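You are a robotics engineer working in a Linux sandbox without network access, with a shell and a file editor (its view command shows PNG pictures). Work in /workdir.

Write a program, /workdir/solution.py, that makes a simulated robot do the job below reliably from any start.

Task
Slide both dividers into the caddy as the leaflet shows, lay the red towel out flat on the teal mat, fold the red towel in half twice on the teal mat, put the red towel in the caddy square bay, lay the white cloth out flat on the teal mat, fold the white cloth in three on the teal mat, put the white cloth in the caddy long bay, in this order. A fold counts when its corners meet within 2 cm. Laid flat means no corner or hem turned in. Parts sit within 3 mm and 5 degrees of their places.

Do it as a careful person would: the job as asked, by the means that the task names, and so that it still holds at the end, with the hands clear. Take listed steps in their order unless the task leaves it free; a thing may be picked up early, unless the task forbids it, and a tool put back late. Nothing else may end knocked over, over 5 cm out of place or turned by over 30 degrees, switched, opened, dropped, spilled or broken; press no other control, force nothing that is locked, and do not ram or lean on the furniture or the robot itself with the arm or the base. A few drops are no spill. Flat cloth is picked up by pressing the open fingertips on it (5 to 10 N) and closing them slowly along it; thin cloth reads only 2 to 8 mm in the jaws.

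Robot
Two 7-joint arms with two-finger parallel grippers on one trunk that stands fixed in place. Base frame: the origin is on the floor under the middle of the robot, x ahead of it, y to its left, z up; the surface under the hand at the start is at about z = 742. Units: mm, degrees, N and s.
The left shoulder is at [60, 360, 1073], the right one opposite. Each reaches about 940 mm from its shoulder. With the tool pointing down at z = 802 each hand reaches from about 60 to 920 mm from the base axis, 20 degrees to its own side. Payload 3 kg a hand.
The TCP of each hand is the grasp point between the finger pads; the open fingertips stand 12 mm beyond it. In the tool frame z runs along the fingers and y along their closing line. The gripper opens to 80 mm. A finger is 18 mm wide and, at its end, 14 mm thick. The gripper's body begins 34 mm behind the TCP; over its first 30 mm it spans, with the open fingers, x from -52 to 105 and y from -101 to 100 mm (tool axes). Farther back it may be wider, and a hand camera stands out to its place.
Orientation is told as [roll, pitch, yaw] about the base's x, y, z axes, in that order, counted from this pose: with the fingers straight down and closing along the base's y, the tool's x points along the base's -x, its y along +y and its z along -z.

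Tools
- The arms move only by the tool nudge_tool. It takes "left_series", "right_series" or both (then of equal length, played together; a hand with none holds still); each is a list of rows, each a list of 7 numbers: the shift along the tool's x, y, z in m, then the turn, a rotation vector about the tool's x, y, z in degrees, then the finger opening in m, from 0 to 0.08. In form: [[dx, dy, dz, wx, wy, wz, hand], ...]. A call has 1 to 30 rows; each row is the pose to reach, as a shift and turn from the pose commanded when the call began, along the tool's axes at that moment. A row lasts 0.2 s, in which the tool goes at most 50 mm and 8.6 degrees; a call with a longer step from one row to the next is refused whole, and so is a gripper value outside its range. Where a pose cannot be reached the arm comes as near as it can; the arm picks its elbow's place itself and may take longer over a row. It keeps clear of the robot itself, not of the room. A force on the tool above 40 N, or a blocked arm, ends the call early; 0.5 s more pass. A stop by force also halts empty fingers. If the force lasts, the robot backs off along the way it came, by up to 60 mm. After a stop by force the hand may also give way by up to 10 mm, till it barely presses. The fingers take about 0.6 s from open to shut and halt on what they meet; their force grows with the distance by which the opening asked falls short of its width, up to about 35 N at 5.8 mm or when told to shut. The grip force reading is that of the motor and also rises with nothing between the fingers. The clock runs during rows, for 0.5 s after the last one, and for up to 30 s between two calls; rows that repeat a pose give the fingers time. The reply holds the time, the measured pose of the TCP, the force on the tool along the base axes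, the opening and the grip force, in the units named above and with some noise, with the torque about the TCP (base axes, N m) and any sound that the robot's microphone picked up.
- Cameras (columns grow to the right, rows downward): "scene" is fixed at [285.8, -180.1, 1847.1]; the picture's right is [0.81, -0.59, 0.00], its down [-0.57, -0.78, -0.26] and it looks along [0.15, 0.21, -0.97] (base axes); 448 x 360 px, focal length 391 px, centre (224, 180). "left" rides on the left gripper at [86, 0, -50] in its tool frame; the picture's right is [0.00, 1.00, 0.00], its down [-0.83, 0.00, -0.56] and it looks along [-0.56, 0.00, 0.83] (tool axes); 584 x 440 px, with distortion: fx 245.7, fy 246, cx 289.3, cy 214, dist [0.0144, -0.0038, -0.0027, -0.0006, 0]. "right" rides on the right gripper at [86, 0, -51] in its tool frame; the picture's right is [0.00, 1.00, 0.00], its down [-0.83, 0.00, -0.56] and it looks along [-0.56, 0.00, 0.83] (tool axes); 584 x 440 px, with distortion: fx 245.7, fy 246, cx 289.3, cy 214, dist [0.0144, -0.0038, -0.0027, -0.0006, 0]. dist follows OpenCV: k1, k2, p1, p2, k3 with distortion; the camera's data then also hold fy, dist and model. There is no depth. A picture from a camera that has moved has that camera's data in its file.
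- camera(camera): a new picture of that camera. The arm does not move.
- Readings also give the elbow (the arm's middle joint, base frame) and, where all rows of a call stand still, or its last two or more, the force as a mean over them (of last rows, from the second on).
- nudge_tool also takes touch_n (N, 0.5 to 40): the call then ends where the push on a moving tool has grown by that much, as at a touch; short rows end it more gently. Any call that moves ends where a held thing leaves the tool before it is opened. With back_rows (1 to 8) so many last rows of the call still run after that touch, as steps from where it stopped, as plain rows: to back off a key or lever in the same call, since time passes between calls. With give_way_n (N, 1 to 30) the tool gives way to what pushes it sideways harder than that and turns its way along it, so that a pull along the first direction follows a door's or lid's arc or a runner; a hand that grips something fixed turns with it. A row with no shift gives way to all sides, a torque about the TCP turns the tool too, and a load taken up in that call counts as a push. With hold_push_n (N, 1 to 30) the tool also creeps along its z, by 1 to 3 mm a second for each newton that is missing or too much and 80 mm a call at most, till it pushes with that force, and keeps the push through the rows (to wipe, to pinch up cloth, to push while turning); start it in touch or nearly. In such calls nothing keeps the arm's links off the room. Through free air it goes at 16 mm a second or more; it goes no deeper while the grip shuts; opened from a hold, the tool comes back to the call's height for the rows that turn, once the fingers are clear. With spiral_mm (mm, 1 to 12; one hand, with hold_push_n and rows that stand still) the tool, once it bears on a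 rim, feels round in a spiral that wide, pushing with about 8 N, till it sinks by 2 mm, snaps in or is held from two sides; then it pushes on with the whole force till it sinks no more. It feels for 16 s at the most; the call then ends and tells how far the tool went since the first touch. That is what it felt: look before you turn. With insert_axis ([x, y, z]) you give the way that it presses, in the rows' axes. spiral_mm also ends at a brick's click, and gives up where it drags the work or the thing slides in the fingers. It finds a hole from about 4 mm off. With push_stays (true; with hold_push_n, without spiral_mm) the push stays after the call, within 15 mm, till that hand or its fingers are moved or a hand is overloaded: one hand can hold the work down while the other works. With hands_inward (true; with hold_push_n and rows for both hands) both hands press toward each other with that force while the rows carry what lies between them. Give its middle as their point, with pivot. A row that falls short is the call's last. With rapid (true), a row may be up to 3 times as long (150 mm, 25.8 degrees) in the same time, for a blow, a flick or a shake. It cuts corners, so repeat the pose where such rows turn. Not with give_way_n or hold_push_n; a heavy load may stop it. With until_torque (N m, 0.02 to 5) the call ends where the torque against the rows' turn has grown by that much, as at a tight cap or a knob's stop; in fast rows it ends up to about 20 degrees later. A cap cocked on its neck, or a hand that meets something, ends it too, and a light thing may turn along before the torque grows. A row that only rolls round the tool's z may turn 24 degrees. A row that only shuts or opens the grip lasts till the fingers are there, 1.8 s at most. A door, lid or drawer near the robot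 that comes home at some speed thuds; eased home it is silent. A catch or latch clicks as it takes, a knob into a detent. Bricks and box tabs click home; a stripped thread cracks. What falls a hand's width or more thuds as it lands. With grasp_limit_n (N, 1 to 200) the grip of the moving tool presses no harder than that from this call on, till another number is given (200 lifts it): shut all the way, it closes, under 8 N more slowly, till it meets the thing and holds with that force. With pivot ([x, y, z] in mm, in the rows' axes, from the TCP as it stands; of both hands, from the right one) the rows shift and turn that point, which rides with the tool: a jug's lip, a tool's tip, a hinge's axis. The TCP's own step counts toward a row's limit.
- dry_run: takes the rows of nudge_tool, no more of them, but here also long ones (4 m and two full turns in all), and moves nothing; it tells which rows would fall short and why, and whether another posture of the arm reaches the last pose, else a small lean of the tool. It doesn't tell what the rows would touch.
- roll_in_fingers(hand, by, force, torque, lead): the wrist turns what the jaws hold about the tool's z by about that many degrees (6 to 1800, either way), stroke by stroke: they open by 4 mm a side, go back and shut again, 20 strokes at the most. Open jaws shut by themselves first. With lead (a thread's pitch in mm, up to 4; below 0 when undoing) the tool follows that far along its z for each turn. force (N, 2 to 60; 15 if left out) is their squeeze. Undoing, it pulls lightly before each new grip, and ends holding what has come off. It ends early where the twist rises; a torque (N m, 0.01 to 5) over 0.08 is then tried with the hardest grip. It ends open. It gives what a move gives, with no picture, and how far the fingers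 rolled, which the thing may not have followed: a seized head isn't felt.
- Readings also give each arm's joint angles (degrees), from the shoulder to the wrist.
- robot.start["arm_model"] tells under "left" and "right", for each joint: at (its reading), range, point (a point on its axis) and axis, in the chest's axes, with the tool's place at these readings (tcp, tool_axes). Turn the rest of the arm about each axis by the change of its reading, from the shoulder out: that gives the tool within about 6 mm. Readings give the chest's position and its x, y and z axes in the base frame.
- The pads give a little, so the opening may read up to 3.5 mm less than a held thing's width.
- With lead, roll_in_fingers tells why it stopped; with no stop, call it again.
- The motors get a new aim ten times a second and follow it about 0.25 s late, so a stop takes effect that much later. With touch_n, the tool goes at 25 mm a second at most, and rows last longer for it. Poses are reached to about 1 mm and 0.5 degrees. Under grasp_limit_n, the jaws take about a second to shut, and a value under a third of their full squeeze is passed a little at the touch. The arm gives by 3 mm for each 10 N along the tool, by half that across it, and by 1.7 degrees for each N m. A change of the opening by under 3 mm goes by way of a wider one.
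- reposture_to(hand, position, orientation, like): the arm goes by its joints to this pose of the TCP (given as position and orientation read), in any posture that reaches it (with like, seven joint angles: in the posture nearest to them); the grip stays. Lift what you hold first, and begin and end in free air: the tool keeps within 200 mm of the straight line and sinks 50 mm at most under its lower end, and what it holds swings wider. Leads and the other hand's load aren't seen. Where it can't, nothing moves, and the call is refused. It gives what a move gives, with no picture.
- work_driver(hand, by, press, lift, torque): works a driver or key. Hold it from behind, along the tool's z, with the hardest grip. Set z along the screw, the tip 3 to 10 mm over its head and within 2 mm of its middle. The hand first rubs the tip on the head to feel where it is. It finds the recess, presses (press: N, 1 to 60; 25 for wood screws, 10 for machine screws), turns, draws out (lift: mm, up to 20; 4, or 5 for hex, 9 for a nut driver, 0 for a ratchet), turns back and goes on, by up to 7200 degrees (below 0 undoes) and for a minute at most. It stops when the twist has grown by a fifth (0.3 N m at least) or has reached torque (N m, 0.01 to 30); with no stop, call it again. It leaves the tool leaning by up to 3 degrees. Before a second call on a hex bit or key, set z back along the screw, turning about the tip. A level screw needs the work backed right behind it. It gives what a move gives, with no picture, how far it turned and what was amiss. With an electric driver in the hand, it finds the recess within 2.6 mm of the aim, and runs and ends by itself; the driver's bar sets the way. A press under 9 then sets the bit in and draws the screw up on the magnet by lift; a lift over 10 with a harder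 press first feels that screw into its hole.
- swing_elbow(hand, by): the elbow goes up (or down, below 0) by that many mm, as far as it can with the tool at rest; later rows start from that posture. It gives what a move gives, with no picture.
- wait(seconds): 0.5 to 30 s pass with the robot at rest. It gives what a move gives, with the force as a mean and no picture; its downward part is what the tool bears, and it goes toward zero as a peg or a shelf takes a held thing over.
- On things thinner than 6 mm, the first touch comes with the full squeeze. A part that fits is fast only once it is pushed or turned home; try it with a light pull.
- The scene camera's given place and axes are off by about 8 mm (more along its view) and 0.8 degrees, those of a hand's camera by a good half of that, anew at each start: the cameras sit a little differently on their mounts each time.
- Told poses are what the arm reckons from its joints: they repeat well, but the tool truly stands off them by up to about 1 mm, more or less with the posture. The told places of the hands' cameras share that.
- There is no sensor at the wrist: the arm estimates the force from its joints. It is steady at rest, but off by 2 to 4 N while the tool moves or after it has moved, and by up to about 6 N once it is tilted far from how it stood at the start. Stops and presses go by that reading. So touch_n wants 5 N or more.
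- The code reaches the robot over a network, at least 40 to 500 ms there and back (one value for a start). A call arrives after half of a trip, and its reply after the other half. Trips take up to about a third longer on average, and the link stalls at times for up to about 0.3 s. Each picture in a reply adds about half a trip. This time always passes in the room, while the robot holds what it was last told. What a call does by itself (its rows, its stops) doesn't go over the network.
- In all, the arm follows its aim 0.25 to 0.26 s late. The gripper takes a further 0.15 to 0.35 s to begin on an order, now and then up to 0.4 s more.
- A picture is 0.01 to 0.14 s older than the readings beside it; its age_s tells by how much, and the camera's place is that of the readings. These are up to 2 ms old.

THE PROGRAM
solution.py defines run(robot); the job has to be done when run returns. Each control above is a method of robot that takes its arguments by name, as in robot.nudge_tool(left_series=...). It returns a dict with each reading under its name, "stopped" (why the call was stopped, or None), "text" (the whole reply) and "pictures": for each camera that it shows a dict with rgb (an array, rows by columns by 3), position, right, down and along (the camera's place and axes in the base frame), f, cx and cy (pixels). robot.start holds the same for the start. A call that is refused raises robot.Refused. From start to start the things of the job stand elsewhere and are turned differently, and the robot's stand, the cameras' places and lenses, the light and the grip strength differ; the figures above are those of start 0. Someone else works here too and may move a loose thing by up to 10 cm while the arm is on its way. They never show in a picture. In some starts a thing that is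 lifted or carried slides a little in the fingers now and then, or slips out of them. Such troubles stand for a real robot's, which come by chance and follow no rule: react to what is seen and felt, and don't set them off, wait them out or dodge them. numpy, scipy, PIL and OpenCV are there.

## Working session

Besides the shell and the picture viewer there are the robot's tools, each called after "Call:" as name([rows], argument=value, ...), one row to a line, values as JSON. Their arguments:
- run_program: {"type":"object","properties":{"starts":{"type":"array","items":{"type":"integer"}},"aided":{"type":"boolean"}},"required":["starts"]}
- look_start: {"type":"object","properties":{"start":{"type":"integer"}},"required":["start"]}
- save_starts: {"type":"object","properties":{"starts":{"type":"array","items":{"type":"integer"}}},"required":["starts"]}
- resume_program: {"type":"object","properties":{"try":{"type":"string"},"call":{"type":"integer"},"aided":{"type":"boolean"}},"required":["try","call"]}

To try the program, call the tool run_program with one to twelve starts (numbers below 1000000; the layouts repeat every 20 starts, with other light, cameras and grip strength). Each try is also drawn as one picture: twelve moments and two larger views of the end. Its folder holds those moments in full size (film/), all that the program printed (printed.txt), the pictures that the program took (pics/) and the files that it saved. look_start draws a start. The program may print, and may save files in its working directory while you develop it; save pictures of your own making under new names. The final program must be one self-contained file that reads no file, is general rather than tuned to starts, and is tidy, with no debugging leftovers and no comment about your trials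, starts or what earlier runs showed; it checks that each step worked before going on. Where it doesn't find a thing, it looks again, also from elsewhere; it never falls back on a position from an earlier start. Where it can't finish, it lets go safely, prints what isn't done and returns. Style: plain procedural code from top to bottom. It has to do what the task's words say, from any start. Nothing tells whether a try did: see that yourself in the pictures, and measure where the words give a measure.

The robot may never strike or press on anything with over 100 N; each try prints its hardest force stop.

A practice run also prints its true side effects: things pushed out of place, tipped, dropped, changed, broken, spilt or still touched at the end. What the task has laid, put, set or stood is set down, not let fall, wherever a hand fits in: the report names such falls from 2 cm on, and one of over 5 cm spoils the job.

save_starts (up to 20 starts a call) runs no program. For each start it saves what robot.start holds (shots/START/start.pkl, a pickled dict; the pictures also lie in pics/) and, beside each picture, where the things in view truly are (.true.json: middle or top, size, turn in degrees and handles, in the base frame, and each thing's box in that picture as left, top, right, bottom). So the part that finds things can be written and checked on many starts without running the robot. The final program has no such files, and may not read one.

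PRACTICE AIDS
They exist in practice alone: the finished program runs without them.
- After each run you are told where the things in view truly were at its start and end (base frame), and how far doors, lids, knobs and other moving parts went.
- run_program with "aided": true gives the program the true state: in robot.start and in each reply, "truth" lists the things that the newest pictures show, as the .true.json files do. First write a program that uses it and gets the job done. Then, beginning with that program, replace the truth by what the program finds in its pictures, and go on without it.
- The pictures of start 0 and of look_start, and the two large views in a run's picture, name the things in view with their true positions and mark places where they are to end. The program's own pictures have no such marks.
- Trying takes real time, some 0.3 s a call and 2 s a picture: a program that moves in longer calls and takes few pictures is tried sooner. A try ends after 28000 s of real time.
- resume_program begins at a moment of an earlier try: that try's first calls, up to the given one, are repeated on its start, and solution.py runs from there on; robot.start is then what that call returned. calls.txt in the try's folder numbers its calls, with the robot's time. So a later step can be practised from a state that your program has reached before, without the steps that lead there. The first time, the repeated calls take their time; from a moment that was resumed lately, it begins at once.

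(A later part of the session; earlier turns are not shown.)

```bash
cd /workdir/dev; ls; wc -l p*.py; cat p00_head.py; cat p70_job.py
```

```text
brief.py
dbg.py
e1.py
e10.py
e11.py
e12.py
e13.py
e14.py
e15.py
e16.py
e16lib.py
e17.py
e17lib.py
e18.py
e19.py
e2.py
e20.py
e21.py
e22.py
e23.py
e24.py
e25.py
e26.py
e27.py
e28.py
e29.py
e3.py
e30.py
e31.py
e32.py
e33.py
e34.py
e35.py
e36.py
e37.py
e38.py
e39.py
e4.py
e5.py
e6.py
e7.py
e8.py
e9.py
ed.py
kin.py
lib0.py
mk.sh
mkst.py
mock.py
mont.py
off.py
old_p40_a.txt
old_p60_a.txt
old_p60_b.txt
old_p60_c.txt
old_p60_d.txt
old_p60_e.txt
old_p60_f.txt
old_p60_g.txt
old_p60_h.txt
old_p60_i.txt
old_p60_j.txt
old_p60_k.txt
old_p60_l.txt
old_p60_m.txt
old_p60_n.txt
old_p60_o.txt
old_p60_p.txt
old_p60_q.txt
old_p60_r.txt
p00_head.py
p10_motion.py
p20_vision.py
p30_survey.py
p40_dividers.py
p50_cloth_seeing.py
p60_cloth.py
p65_bay.py
p70_job.py
sheet.py
st.py
st16_4.py
st27_9.py
tp.py
tp2.py
undefined.py
   42 p00_head.py
  204 p10_motion.py
  158 p20_vision.py
  239 p30_survey.py
  438 p40_dividers.py
   99 p50_cloth_seeing.py
  514 p60_cloth.py
  149 p65_bay.py
   89 p70_job.py
 1932 total
"""Fit the dividers into the caddy, then flatten, fold and stow the towel and the cloth.

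Lengths are in mm, angles in degrees, and everything is in the robot's base frame.
"""
import itertools
import math
import re

import cv2
import numpy as np
from scipy import ndimage
from scipy.optimize import least_squares
from scipy.spatial.transform import Rotation

HANDS = ("left", "right")
SIDE = {"left": 1.0, "right": -1.0}
SHOULDER = {"left": np.array([60.0, 360.0]), "right": np.array([60.0, -360.0])}
REACH = 795.0                      # level reach from a shoulder with the tool pointing down
TIP = 12.0                         # the fingertips stand this far beyond the TCP
CAMERA_AT = np.array([86.0, 0.0, -50.0])
UP_IN_PICTURE = np.array([0.0, 0.24, -0.97])   # the vertical in the axes of a hand's camera as it looks down
UP = np.array([0.0, 0.0, 1.0])

SURFACE = 742.0                    # about the height of the work surface, until it is measured
MAT_SIZE = (340.0, 320.0)
MAT_THICKNESS = 2.0
MAT_TINT = np.array([0.477, 1.0, 0.951])
CADDY_SIZE, CADDY_HEIGHT, CADDY_WALL = 304.0, 40.0, 4.0
LONG_SLOT, SHORT_SLOT = -24.0, 45.0        # how far the slots lie from the caddy's middle, in its own axes
DIVIDER_LENGTH = {"long": 294.0, "short": 168.0}
DIVIDER_HEIGHT, DIVIDER_THICKNESS = 50.0, 4.0
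CLOTH_SIDE = 260.0
CLOTH_NAME = {"red": "red towel", "white": "white cloth"}
FOLDED_SIZES = {"red": ((264.0, 135.0), (136.0, 132.0)), "white": ((264.0, 98.0),)}   # as outlined after each fold
STOWED_SIZE = {"red": (138.0, 132.0), "white": (256.0, 84.0)}
FLATTENING_STEPS = 10

STATE = {}


class Trouble(Exception):
    """A step did not come out as it should."""


# ---------------------------------------------------------------- the job

def has_size(cloth, size, slack):
    """Whether the cloth's outline is a full rectangle of about this length and width."""
    return (abs(cloth["length"] - size[0]) < 14 + 4 * slack and abs(cloth["width"] - size[1]) < 12 + 4 * slack
            and cloth["gap"] < 24 + 4 * slack and cloth["area"] > (0.865 - 0.025 * slack) * size[0] * size[1])


def fold_up(colour, cloth, slack):
    """Fold the flat cloth, looking at it after each fold; returns it as last seen, and whether the folds came out right."""
    folds = (fold_in_half, fold_again) if colour == "red" else (fold_in_three,)
    unfolded = (CLOTH_SIDE, CLOTH_SIDE)
    for fold, size in zip(folds, FOLDED_SIZES[colour]):
        for _ in range(2):
            near = cloth["middle"]
            try:
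                near = fold(cloth)
            except Trouble as trouble:
                recover(CLOTH_NAME[colour], trouble)
            cloth = see_cloth(colour, near)
            dcloth(colour, cloth, "F2" if fold is fold_again else "F1")  #D
            if not has_size(cloth, unfolded, slack):
                break
        if not has_size(cloth, size, slack):
            return cloth, False
        unfolded = size
    return cloth, True


def stow(colour, cloth):
    """Put the folded cloth into its bay; returns what is then seen of it there, or None."""
    follow_caddy()
    try:
        (stow_square if colour == "red" else stow_strip)(cloth)
    except Trouble as trouble:
        recover(CLOTH_NAME[colour], trouble)
    return see_stowed(colour)


def find_cloth(colour):
    return search(lambda view: spot_cloth([view], colour), CLOTH_NAME[colour])["middle"]


def put_away(colour):
    """Lay the cloth out flat, fold it and put it into its bay, beginning afresh when a step comes out wrong."""
    name, ahead = CLOTH_NAME[colour], towards(mat_heading())
    STATE["cloth"] = name; log("VAR", colour)  #D
    near, trailed, folded = find_cloth(colour), ahead * (colour == "red"), False
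    for slack in (0.0, 0.5, 1.0, 2.0):
        cloth, folded_well = fold_up(colour, flatten(colour, near, trailed, folded), slack)
        if not folded_well:
            print(f"{name}: a fold came out wrong")
            log("BADFOLD")  #D
            near, trailed, folded = cloth["middle"], 4 * ahead, True
            continue
        stowed = stow(colour, cloth)
        if stowed and within_bay(stowed, colour) and has_size(stowed, STOWED_SIZE[colour], 2 + 2 * slack):
            return
        print(f"{name}: it does not lie neatly in its bay")
        log("BADSTOW")  #D
        if stowed and slack < 2:
            try:
                take_out(stowed, colour)
            except Trouble as trouble:
                recover(name, trouble)
        if slack < 2:
            near, trailed, folded = find_cloth(colour), np.zeros(2), not stowed
    raise Trouble(f"the {name} could not be folded and stowed neatly")


def run(robot):
    STATE.clear()
    STATE.update(robot=robot, reading=robot.start, mat={"z": SURFACE},
                 grip={hand: robot.start[hand + "_grip_width"] for hand in HANDS},
                 balance={hand: np.ones(3, np.float32) for hand in HANDS}, mount={hand: np.zeros(6) for hand in HANDS})
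    steps = [("slide in the long divider", fit_divider, "long"), ("slide in the short divider", fit_divider, "short"),
             ("flatten, fold and stow the red towel", put_away, "red"), ("flatten, fold and stow the white cloth", put_away, "white")]
    try:
        survey()
        while steps:
            steps[0][1](steps[0][2])
            del steps[0]
    except (Trouble, robot.Refused) as trouble:
        print(f"Stopped: {trouble}")
        log("FAILED", trouble)  #D
    let_go()
    print("Not done: " + "; ".join(step[0] for step in steps) if steps else "The job is done.")
```

```bash
cd /workdir/dev; cat p60_cloth.py
```

```text
# ---------------------------------------------------------------- handling cloth
# A grip is a dict of the tool's axes and of where the TCP stands with the fingers open (start) and shut (end).
TUNE = dict(sbite=54.0, sthick=2.2, wwide=56.0, wskew=7.0, wback=10.0, hbite=54.0, fheight=6.0, fover=4.0, fskew=1.5, fstroke=26.0, fout=5.0, goff=-16.0, short=2.0, tug=10.0, ch=12.0, ih=8.0, ifrom=80.0, send=5.0)


def over_mat(xy, height):
    """The place for the TCP that has the fingertips this high over the mat's level."""
    return at(xy, STATE["mat"]["z"] + TIP + height)


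def from_mat(xy):
    """How far ahead of the mat's middle and how far left of it a point is."""
    return (xy - on_mat(0, 0)) @ np.column_stack([towards(mat_heading()), across(towards(mat_heading()))])


def work_place():
    """The middle of a cloth that is laid out: a little to the left, which keeps the right hand off the caddy."""
    return on_mat(-18, 16)


def easy_yaw(hand, closing):
    """The yaw, easiest on the wrist, that has the fingers close along this direction."""
    return wrapped(heading(closing) + 90, -45 * SIDE[hand], 180)


def upright(hand, yaw, gap=CLOTH_SIDE):
    """Tool axes for work on the mat: the camera lifted a little, or the right hand leaning away where the left one is close."""
    leans = (-5, 0, 0, 8) if hand == "left" else (-16, -13, -13, 7)
    return turned(yaw, np.interp(gap, (96, 106, 135, 200), leans))


def leaning(pose, way, angle):
    """The tool axes with the hand leant over towards this direction."""
    return Rotation.from_rotvec(angle * at(across(way), 0), degrees=True).as_matrix() @ pose


def on_cloth(border, points):
    return all(cv2.pointPolygonTest(border.astype(np.float32), tuple(point), False) > 0 for point in points)


def face_grip(spot, pose, wide=44.0):
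    """A pinch of the top layer round a spot."""
    return {"start": spot, "end": spot, "wide": wide, "bite": 32.0, "pose": pose}


def surface_grip(border, tip, closing, pose):
    """A pinch of the top layer, as near to a tip of the outline as both open fingertips stand on the cloth; or None."""
    feet = np.array([a * 35 * closing + b * 10 * across(closing) for a in (-1, 1) for b in (-1, 1)])
    shifts = np.array(list(itertools.product(np.arange(-66, 67, 3.0), repeat=2)))
    for shift in shifts[np.argsort(np.linalg.norm(shifts, axis=1))]:
        if on_cloth(border, tip + shift + feet):
            return face_grip(tip + shift, pose)
    return None


def edge_grip(border, point, inward, yaw):
    """A pinch of the hem near a point, or None: one fingertip holds the cloth down, the other sweeps the hem up to it."""
    bite, lead, breadth = 34.0, 13.0, 8.0
    offsets = (border - point) @ np.column_stack([inward, across(inward)])
    lanes = [offsets[(np.abs(offsets[:, 1] - lane) < 1.5) & (np.abs(offsets[:, 0]) < 40), 0] for lane in (-breadth, 0, breadth)]
    if not all(len(lane) for lane in lanes):
        return None
    edge = [lane.min() for lane in lanes]
    pad = point + (np.median(edge) + bite) * inward
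    wide = min(bite + lead + np.median(edge) - min(edge), 78.0)
    if not on_cloth(border, [pad + a * inward + b * across(inward) for a in (0, 12) for b in (-breadth, breadth)]):
        return None
    return {"start": pad - wide / 2 * inward, "end": pad + 2 * inward, "wide": wide, "bite": bite,
            "pose": leaning(turned(yaw), inward, -2.4)}


def scoop_grip(edge, inward, pose, bite, thickness):
    """A pinch of all layers: one fingertip rests on the cloth, this far in, while the other scrapes the edge along the mat up to it."""
    rows = []
    for outer in np.linspace(-12, bite, int((12 + bite) / 3.5) + 1):
        lean = min(math.degrees(math.asin(thickness / (bite - outer + 14))), 2.6 * thickness)
        rows.append((edge + (bite + outer) / 2 * inward, leaning(pose, inward, -lean), bite - outer))
    return {"start": rows[0][0], "end": rows[-1][0], "wide": rows[0][2], "bite": bite, "pose": rows[0][1], "rows": rows}


def corner_grip(hand, border, tip, inward, turn):
    """A pinch of the hem as near to a corner as there is room for the fingertips and, if it can be, for the hand; or None."""
    sideways = -SIDE[hand] * across(towards(turn))
    grips = [grip for inset in range(16, 40, 2) if (grip := edge_grip(border, tip + inset * sideways, inward, turn - 90 * SIDE[hand]))]
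    return max(grips, key=lambda grip: in_reach(hand, grip), default=None)


def edge_point(border, through, outward, breadth=4.0):
    """Where a line through a point leaves the outline, in this direction."""
    offsets = (border - through) @ np.column_stack([outward, across(outward)])
    lane = offsets[np.abs(offsets[:, 1]) < breadth, 0]
    if not len(lane):
        raise Trouble("the cloth has an odd shape")
    return through + lane.max() * outward


def hover_over(grips):
    """Bring the open hands over their grips from outside, leant away from a near shoulder so that no elbow swings aside."""
    hovers = {}
    for hand, grip in grips.items():
        between = grip["start"] - (grips[other(hand)]["start"] if len(grips) == 2 else position(other(hand))[:2])
        spot = grip["start"] + unit(between) * max(210 - np.linalg.norm(between), 0) / 2
        lean = np.interp(stretch_to(hand, spot), (350, 450), (22, 0))
        hovers[hand] = [(over_mat(xy, height), leaning(grip["pose"], unit(spot - SHOULDER[hand]), share * lean), grip["wide"])
                        for xy, height, share in ((spot, 150, 1.0), (spot, 90, 0.9), (grip["start"], 36, 0.2))]
    lift_clear(grips)
    for hand, points in hovers.items():
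        swing(hand, *points[0][:2])
    go({hand: points[:2] for hand, points in hovers.items()})
    go({hand: points[2] for hand, points in hovers.items()}, step=25.0, rest=1)


def press_through(rows, push, **options):
    """Keep the fingertips pressed on the cloth through these rows of (point, axes, opening), going on after a stop."""
    for _ in range(5):
        why = play({hand: [(at(xy, position(hand)[2]), pose, grip) for xy, pose, grip in each[:1] * 5 + each]
                    for hand, each in rows.items()}, hold_push_n=push, **options)
        if not why:
            return
        show("JOLT", list(rows))  #D
        row = re.search(r"row (\d+)", why)
        done = max(int(row.group(1)) - 7, 0) if row else 0
        rows = {hand: each[min(done, len(each) - 1):] for hand, each in rows.items()}
        push = max(push - 1.0, 6.0)


def touch_down(grips):
    move({hand: (over_mat(grip["start"], 7), grip["pose"]) for hand, grip in grips.items()}, step=5.0, touch_n=12)


def closing_rows(grip):
    """The rows of (point, axes, opening) that shut a grip slowly."""
    rows = grip.get("rows") or [(grip["start"] + share * (grip["end"] - grip["start"]), grip["pose"], (1 - share) * grip["wide"])
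                                for share in np.linspace(0, 1, int(grip["wide"] / 4) + 1)]
    return rows + rows[-1:] * 2


def pinch(grips):
    """Press the open fingertips on the cloth, close them slowly along it and raise them; a hand that has not got it tries again."""
    hover_over(grips)
    empty = grips
    for _ in range(4):
        touch_down(empty)
        press_through({hand: closing_rows(grip) for hand, grip in empty.items()}, 9.0)
        set_grip({hand: 0.0 for hand in empty})
        show("pinched", list(empty))  #D
        move({hand: (position(hand) + 10 * UP,) for hand in empty}, step=4.0, rest=2)
        empty = {hand: grip if "rows" in grip else dict(grip, wide=min(grip["wide"] + 6, 78.0))
                 for hand, grip in empty.items() if not holding(hand)}
        if not empty:
            return
        move({hand: (over_mat(grip["start"], 24), grip["pose"], grip["wide"]) for hand, grip in empty.items()}, step=10.0, rest=3)
    release(grips)
    raise Trouble("the fingers did not catch the cloth")


def carry(goals, step=24.0, rest=0):
    """Move with cloth in the fingers."""
    why = move(goals, step, rest)
    if not all(holding(hand) for hand in goals):
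        raise Trouble("the cloth slipped out of the fingers")
    if why:
        raise Trouble(why)


def release(hands, wide=28.0):
    """Open the fingers and draw them back out of the cloth."""
    set_grip({hand: wide for hand in hands})
    move({hand: (position(hand) - 75 * axes(hand)[:, 2],) for hand in hands}, step=16.0)


def drop_edge(hands, way, wide=56.0):
    """Let a trailed edge fall forward: the leading finger opens away from it while the other stays."""
    play({hand: [(position(hand) + at(share * wide / 2 * way, 0), axes(hand), wide) for share in (0, 0.1, 0.3, 0.55, 0.8, 0.95)]
          for hand in hands})


def stroke_out(way, wide, length, outward):
    """Let an edge trailed by both hands fall forward, and brush it down with the trailing fingers, also outward to its corners."""
    drop_edge(HANDS, way, wide)
    left = unit((position("left") - position("right"))[:2])
    move({hand: (position(hand) + at(length * way + outward * SIDE[hand] * left, 0),) for hand in HANDS}, step=8.0)
    lift_clear(HANDS)


def side_by_side(middle, gap, height, turn):
    """Waypoints for both hands, this far apart about a point, with their cameras outward."""
    return {hand: (over_mat(middle + SIDE[hand] * gap / 2 * across(towards(turn)), height), upright(hand, turn - 90 * SIDE[hand], gap))
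            for hand in HANDS}


def together(*steps):
    return {hand: [step[hand] for step in steps] for hand in HANDS}


def hands_gap():
    return np.linalg.norm(position("left") - position("right"))


def drag(hand, grip, end, height):
    """Pinch the cloth and trail it straight to a point."""
    park(other(hand))
    pinch({hand: grip})
    way = unit(end - grip["end"])
    carry({hand: [(over_mat(grip["end"] + 12 * way, height),), (over_mat(end - 12 * way, height),), (over_mat(end, 10),)]}, rest=1)
    release([hand], 44.0)


def pinch_pair(grips):
    """Make two edge pinches side by side; where they lie close, the left hand goes first and leans away."""
    between = grips["left"]["end"] - grips["right"]["end"]
    if np.linalg.norm(between) > 165:
        pinch(grips)
        return
    park("right")
    pinch({"left": grips["left"]})
    pose = turned(yaw_and_lean("left", grips["left"]["pose"])[0], -18)
    carry({"left": (at(grips["left"]["end"] + 2 * unit(between), STATE["mat"]["z"] + 12) - TIP * pose[:, 2], pose)}, step=8.0)
    pinch({"right": grips["right"]})


def shake(hands):
    """Shake out the hanging cloth."""
    play({hand: [(position(hand) + rise * UP, axes(hand), 0.0) for rise in (60, -10, 90, -10, 90, -10, 0, 0)] for hand in hands}, rapid=True)


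def shake_loose(hand, grip):
    """Lift the cloth by one pinch until it hangs free, shake it, and trail it across the mat; returns its new middle."""
    park(other(hand))
    pinch({hand: grip})
    middle, way = on_mat(-10, 45), -SIDE[hand] * across(towards(mat_heading()))
    start, pose = middle - 150 * way, turned(mat_heading() - 60 * SIDE[hand])
    carry({hand: [(over_mat(grip["end"], 240),), (over_mat(0.7 * grip["end"] + 0.3 * start, 385),), (over_mat(start, 385), pose),
                  (over_mat(start, 335),)]}, step=30.0)
    raise_elbow(hand)
    shake([hand])
    tshow(STATE["cloth"], "hang"); show("loose", [hand])  #D
    carry({hand: [(over_mat(middle + along * way, height),) for along, height in ((-150, 305), (125, 36), (155, 10))]}, rest=1)
    release([hand], 44.0)
    return middle


def lay_out(hem):
    """Lift the cloth by the two corners of a hem, draw the hem straight, and trail the cloth onto the mat."""
    turn, grips = hem["turn"], hem["grips"]
    (pinch_pair if hem["by edge"] else pinch)(grips)
    way = -towards(mat_heading()) * np.sign(hem["inward"] @ towards(turn))
    end = work_place() + (CLOTH_SIDE / 2 - grips["left"]["bite"] + 4) * way + 14 * towards(mat_heading())
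    if not hem["by edge"]:
        end = end + 35 * across(towards(mat_heading()))
    start, gap = end - 228 * way, hands_gap()
    held = (position("left") + position("right"))[:2] / 2
    lifted, wider = held + 55 * hem["inward"], max(gap, 150.0)
    if way @ towards(mat_heading()) > 0:
        lifted = on_mat(max(from_mat(lifted)[0], 30), from_mat(lifted)[1])
    centred = on_mat(from_mat(lifted)[0], from_mat(start)[1])
    carry(together(side_by_side(held + 0.6 * (lifted - held), gap, 55, turn), side_by_side(lifted, gap, 130, turn)), step=30.0)
    for middle, height, share in (((lifted + centred) / 2, 200, 0.4), (centred, 240, 0.8), ((centred + start) / 2, 260, 1.0), (start, 260, 1.0)):
        raise_elbow("left", 45)
        carry(side_by_side(middle, wider, height, turn + (mat_heading() - turn) * share), step=30.0)
    raise_elbow("left")
    move(side_by_side(start, CLOTH_SIDE - 18, 260, mat_heading()), step=4.0, touch_n=6)
    gap = hands_gap() - 7
    log("gap", gap)  #D
    carry(side_by_side(start, gap, 260, mat_heading()))
    shake(HANDS)
    low = 40 if hem["by edge"] else 6
    steps = [(-226, 232), (-25, max(low, 44)), (6, max(low, 24)), (2, low)]
    carry(together(*[side_by_side(end + ahead * way, gap, height, mat_heading()) for ahead, height in steps]), step=22.0, rest=1)
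    if hem["by edge"]:
        drop_edge(HANDS, way)
    else:
        set_grip({hand: 10.0 for hand in HANDS}, 2)
        press_through({hand: [(position(hand)[:2] + 24 * share * way, axes(hand), 10 + 44 * share) for share in [*np.linspace(0, 1, 9), 1, 1]]
                       for hand in HANDS}, 5.0)
    release(HANDS, 56.0)
    return way


def draw_smooth(cloth, way):
    """Press on the two corners on this side and slide the cloth a little that way, which unrolls a hem tucked under at the other."""
    corners, (ahead, left) = square_corners(cloth), cloth_axes(cloth)
    grips = {hand: dict(face_grip(corners[np.sign(way @ ahead), SIDE[hand]] - 36 * way - 30 * SIDE[hand] * left,
                                  upright(hand, heading(ahead) - 90 * SIDE[hand])), wide=6.0) for hand in HANDS}
    hover_over(grips)
    touch_down(grips)
    press_through({hand: [(grip["start"] + share * (32 * way + 2 * SIDE[hand] * left), grip["pose"], 6.0) for share in np.linspace(0, 1, 9)]
                   for hand, grip in grips.items()}, 6.0)
    lift_clear(HANDS)
    return cloth["middle"] + 28 * way


def in_reach(hand, grip):
    """Whether the hand can make this grip, with its body clear of the dividers and of what stands behind the mat."""
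    dividers = [plate_point(plate, along, 0, DIVIDER_HEIGHT / 2) for plate in map(seated_plate, DIVIDER_LENGTH)
                for along in np.linspace(-plate["length"] / 2, plate["length"] / 2, 25)]
    x, y, z = ((dividers - over_mat(grip["start"], 0)) @ grip["pose"]).T
    touching = (z < -31) & (x > -54) & (x < 108) & (np.abs(y) < np.where(x < 36, 104, 45))
    ahead, left = from_mat(grip["start"])
    behind = max(from_mat((over_mat(grip["start"], 0) + grip["pose"] @ [x, y, 0])[:2])[0] for x in (-40, 40) for y in (-100, 100))
    return (stretch_to(hand, grip["start"]) < REACH - 10 and not touching.any() and ahead > -175
            and behind < (236 if left < 290 else 280))


def grips_for(border, ends, inward, turn, by_edge):
    """Grips for the two corners of a hem: at the edge if that is wished and both hands have room to stand upright, else on the face."""
    grips = {hand: corner_grip(hand, border, ends[hand]["tip"], inward, turn) for hand in HANDS}
    if by_edge and all(grips.values()) and np.linalg.norm(grips["left"]["end"] - grips["right"]["end"]) > 118:
        return grips, True
    grips = {hand: surface_grip(border, ends[hand]["tip"], inward, None) for hand in HANDS}
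    gap = np.linalg.norm(grips["left"]["end"] - grips["right"]["end"]) if all(grips.values()) else 0.0
    if gap < 100:
        return None, False
    return {hand: dict(grips[hand], pose=upright(hand, turn - 90 * SIDE[hand], gap)) for hand in HANDS}, False


def best_hem(cloth, trailed, folded):
    """The two corners most likely to be the ends of one hem that both hands can take, with a mark for how doubtful that is.

    trailed is the direction in which the cloth was last drawn; the hem that came last then is the likeliest to be clean.
    Only a far hem is taken by its edge, and none while the cloth lies folded.
    """
    border, hems = cloth["border"], []
    for first, second in itertools.permutations(corners_of(cloth), 2):
        chord = second["tip"] - first["tip"]
        length, inward = np.linalg.norm(chord), across(unit(chord))
        turn = wrapped(heading(chord) - 90, 10, 180)
        if not 0.48 * CLOTH_SIDE < length < 1.06 * CLOTH_SIDE or not -48 < turn < 68:
            continue
        between = np.roll(border, -first["index"], axis=0)[:(second["index"] - first["index"]) % len(border)]
        bulge = (between - first["tip"]) @ inward
        doubt = (first["flaw"] + second["flaw"] + abs(length - CLOTH_SIDE + 10) / 30 + max(-bulge.min() - 4, 0) / 10
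                 + max(bulge.max() - 12, 0) / 20 + abs(turn) / 60 - inward @ trailed)
        if doubt > 16:
            continue
        ends = dict(zip(HANDS, sorted((first, second), key=lambda corner: -corner["tip"] @ across(towards(turn)))))
        grips, by_edge = grips_for(border, ends, inward, turn, not folded and inward @ towards(turn) < 0)
        if grips:
            doubt += sum(max(np.linalg.norm(grips[hand]["end"] - ends[hand]["tip"]) - 42, 0) for hand in HANDS) / 15
            doubt += 2.5 * (cloth["area"] > 0.7 * CLOTH_SIDE ** 2 and inward @ towards(mat_heading()) > 0)
            hems.append({"grips": grips, "by edge": by_edge, "ends": ends, "turn": turn, "inward": inward, "doubt": doubt})
    return min(hems, key=lambda hem: hem["doubt"], default=None)


def haul(cloth, hem):
    """Slide the whole cloth, with this hem trailing, to where both hands reach its corners; returns its new middle."""
    shifts = [(length + 2 * abs(angle), length, towards(heading(hem["inward"]) + angle - 4))
              for length in range(0, 260, 10) for angle in range(-180, 180, 10)]
    for _, length, way in sorted(shifts, key=lambda shift: shift[0]):
        shift = (length + 40) * way
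        places = from_mat(cloth["border"] + shift)
        if (places[:, 0].min() > -165 and places[:, 1].min() > -150 and places[:, 1].max() < 358
                and all(in_reach(hand, dict(grip, start=grip["start"] + length * way)) for hand, grip in hem["grips"].items())):
            spot = 0.45 * hem["ends"]["left"]["tip"] + 0.55 * hem["ends"]["right"]["tip"] + 60 * hem["inward"]
            for hand in sorted(HANDS, key=lambda each: stretch_to(each, spot)):
                grip = surface_grip(cloth["border"], spot, hem["inward"], turned(easy_yaw(hand, hem["inward"])))
                if grip and in_reach(hand, grip):
                    log("FETCH", grip["end"], shift, hand)  #D
                    drag(hand, grip, grip["end"] + shift, 12)
                    return cloth["middle"] + shift
    return trail_corner(cloth)


def corner_pinch(cloth, way):
    """A hand and its pinch of the top layer, at the best corner that lies this way."""
    for corner in sorted(corners_of(cloth), key=lambda corner: 15 * corner["flaw"] - corner["tip"] @ way):
        hand, closing = "left" if corner["tip"][1] > 40 else "right", across(corner["inward"])
        grip = surface_grip(cloth["border"], corner["tip"], closing, upright(hand, easy_yaw(hand, closing)))
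        if grip and in_reach(hand, grip):
            log("DRAW", corner["tip"], corner["flaw"], way)  #D
            return hand, grip
    raise Trouble("no corner of the cloth is in reach")


def trail_corner(cloth):
    """Trail the cloth across the mat by its best corner on the far right; returns its new middle."""
    drag(*corner_pinch(cloth, towards(mat_heading() - 50)), on_mat(55, -90), 25)
    return on_mat(0, 0)


def cloth_axes(cloth):
    """The directions of a squarely laid cloth's edges that point away from the robot and to its left."""
    ahead = towards(wrapped(cloth["angle"], mat_heading(), 90))
    return ahead, across(ahead)


def square_corners(cloth):
    """The corners of a squarely laid cloth, by (far or near, left or right) as 1 or -1."""
    ahead, left = cloth_axes(cloth)
    return {(a, b): cloth["border"][np.argmax(cloth["border"] @ (a * ahead + b * left))] for a in (1, -1) for b in (1, -1)}


def lies_flat(cloth, slack):
    corners = square_corners(cloth)
    sides = [np.linalg.norm(corners[a, b] - corners[b, -a]) for a, b in corners]
    log("sides", np.array(sides), cloth["area"])  #D
    return min(sides) > CLOTH_SIDE - 30 and cloth["gap"] < 23 and cloth["area"] > (0.925 - 0.02 * slack) * CLOTH_SIDE ** 2


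def flatten(colour, near, trailed, folded):
    """Lay the cloth out until it lies flat in the work place; trailed tells which hem to prefer at first."""
    laid, idle = False, 0
    for done in range(FLATTENING_STEPS + 1):
        cloth = see_cloth(colour, near)
        near, share = cloth["middle"], cloth["area"] / CLOTH_SIDE ** 2
        dcloth(colour, cloth)  #D
        if lies_flat(cloth, max(done - 4, 0) / 3) and np.linalg.norm(near - work_place()) < 45:
            return cloth
        if done == FLATTENING_STEPS:
            break
        hem, idle = best_hem(cloth, trailed, folded), idle + 1
        try:
            if laid and share > 0.8 and cloth["gap"] < 35:
                log("SMOOTH")  #D
                laid, idle = False, 0
                near = draw_smooth(cloth, -unit(trailed))
            elif hem and all(in_reach(hand, hem["grips"][hand]) for hand in HANDS):
                log("LAY", hem["grips"]["left"]["end"], hem["grips"]["right"]["end"], hem["turn"], hem["doubt"], hem["by edge"])  #D
                trailed, laid, folded, idle = 1.5 * lay_out(hem), hem["by edge"], False, 0
                near = work_place()
            elif idle > 2 or (share < 0.27 and not hem):
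                log("LOOSE")  #D
                trailed, folded, idle = np.zeros(2), False, 0
                near = shake_loose(*corner_pinch(cloth, towards(mat_heading() + 135)))
            elif hem:
                trailed = 2 * hem["inward"]
                near = haul(cloth, hem)
            else:
                near = trail_corner(cloth)
        except Trouble as trouble:
            recover(CLOTH_NAME[colour], trouble)
    raise Trouble(f"the {CLOTH_NAME[colour]} does not lie flat")


def crease_spot(cloth, side, way, share):
    """A point just inside the edge on this side, so far along it in this direction, and the end of that edge."""
    through = cloth["middle"] + (CLOTH_SIDE / 2 - 35) * side
    first, last = (edge_point(cloth["border"], through, each) for each in (-way, way))
    spot = edge_point(cloth["border"], first + share * (last - first), side) - 17 * side
    return spot, spot + (1 - share) * (last - first)


def fold_in_half(cloth):
    """Take the far hem by its corners, and lay it over onto the near hem."""
    (ahead, left), border, corners = cloth_axes(cloth), cloth["border"], square_corners(cloth)
    grips = {hand: corner_grip(hand, border, corners[1, SIDE[hand]], -ahead, heading(ahead)) for hand in HANDS}
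    if not all(grips.values()):
        raise Trouble("its far corners cannot be taken")
    pinch(grips)
    paths = {}
    for hand, grip in grips.items():
        held, outward = grip["end"], SIDE[hand] * left
        end = edge_point(border, held - 10 * outward, -ahead, 10.0) + (grip["bite"] - TUNE["fover"] - TUNE["fskew"] * SIDE[hand]) * ahead
        end = edge_point(border, end, outward) - np.linalg.norm(edge_point(border, held, outward) - held) * outward
        log("fold", hand, held, end)  #D
        paths[hand] = [(over_mat(held + share * (end - held), height),)
                       for share, height in ((0.08, 34), (0.3, 68), (0.55, 72), (0.8, 50), (0.96, 22), (1, TUNE["fheight"]))]
    carry(paths, step=16.0, rest=1)
    tshow(STATE["cloth"], "hang")  #D
    stroke_out(-ahead, 48.0, TUNE["fstroke"], TUNE["fout"])
    return cloth["middle"] - CLOTH_SIDE / 4 * ahead


def peek(tag, hands=("left",)):  #D
    [shot(h, "t_%04d_%s%s" % (STATE["reading"]["time"], h[0], tag)) for h in hands]; tshow(STATE["cloth"], "hang")  #D


def fold_again(cloth):
    """Take the right end of the doubled cloth, lay it over onto the left end, and brush its hem out."""
    ahead, left = cloth_axes(cloth)
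    bite, pose = 56.0, turned(heading(ahead))
    first, last = (edge_point(cloth["border"], cloth["middle"] + TUNE["goff"] * ahead, way, 12.0) for way in (-left, left))
    park("right")
    pinch({"left": scoop_grip(first, left, pose, bite, 2.3)})
    held, end = first + bite * left, last + (4 - TUNE["short"] - bite) * left
    carry({"left": [(over_mat(held + share * (end - held), height), pose)
                    for share, height in ((0.08, 30), (0.3, 54), (0.55, 56), (0.8, 36), (0.96, 14), (1, 8))]}, step=16.0, rest=1)
    drop_edge(["left"], left, 48.0)
    spot, pose = position("left")[:2], leaning(pose, left, -8)
    if TUNE["tug"]:
        press_through({"left": [(spot + tug * TUNE["tug"] / 10 * left, pose, 48.0) for tug in (0, 0, 0, 2, 4, 6, 8, 10, 10)]}, 4.0)
    move({"left": [(over_mat(spot + along * left, TUNE["ch"]),) for along in (TUNE["tug"] + 2, 40)]}, step=8.0)
    lift_clear(["left"])
    return cloth["middle"] + CLOTH_SIDE / 4 * left


def brush_corners(cloth, height, press):
    """Draw both open fingertips over the top layer to its two loose corners."""
    ahead, left = cloth_axes(cloth)
    edge = edge_point(cloth["border"], cloth["middle"], left, 30.0)
    pose, start = turned(heading(ahead) - 90), edge - (36 if press else TUNE["ifrom"]) * left
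    hover_over({"left": {"start": start, "pose": pose, "wide": 80.0}})
    move({"left": (over_mat(start, height), pose)}, step=8.0)
    if press:
        press_through({"left": [(start + along * left, pose, 80.0) for along in (0, 0, 0, 2, 4, 6, 8, 10, 10)]}, press)
        move({"left": (over_mat(start + 12 * left, height),)}, step=8.0)
    move({"left": (over_mat(edge + 8 * left, height),)}, step=8.0)
    show("brushed", ["left"])  #D
    lift_clear(["left"])


def fold_in_three(cloth):
    """Pinch up a crease a third of the way in from the near hem, and draw it over to the far hem."""
    (ahead, left), wide = cloth_axes(cloth), TUNE["wwide"]
    spots = {hand: crease_spot(cloth, SIDE[hand] * left, ahead, 0.34) for hand in HANDS}
    pinch({hand: face_grip(spots[hand][0], upright(hand, heading(ahead) - 90 * SIDE[hand]), wide) for hand in HANDS})
    ends = {hand: spots[hand][1] - (wide / 2 + TUNE["wback"] - TUNE["wskew"] * SIDE[hand]) * ahead for hand in HANDS}
    carry({hand: [(over_mat(ends[hand] - back * ahead, height),) for back, height in ((105, 30), (65, 42), (25, 24), (0, 8))]
           for hand in HANDS}, step=16.0, rest=1)
    tshow(STATE["cloth"], "hang")  #D
    stroke_out(ahead, 36.0, wide / 2 - 2, 0.0)
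    return cloth["middle"] + CLOTH_SIDE / 3 * ahead
```

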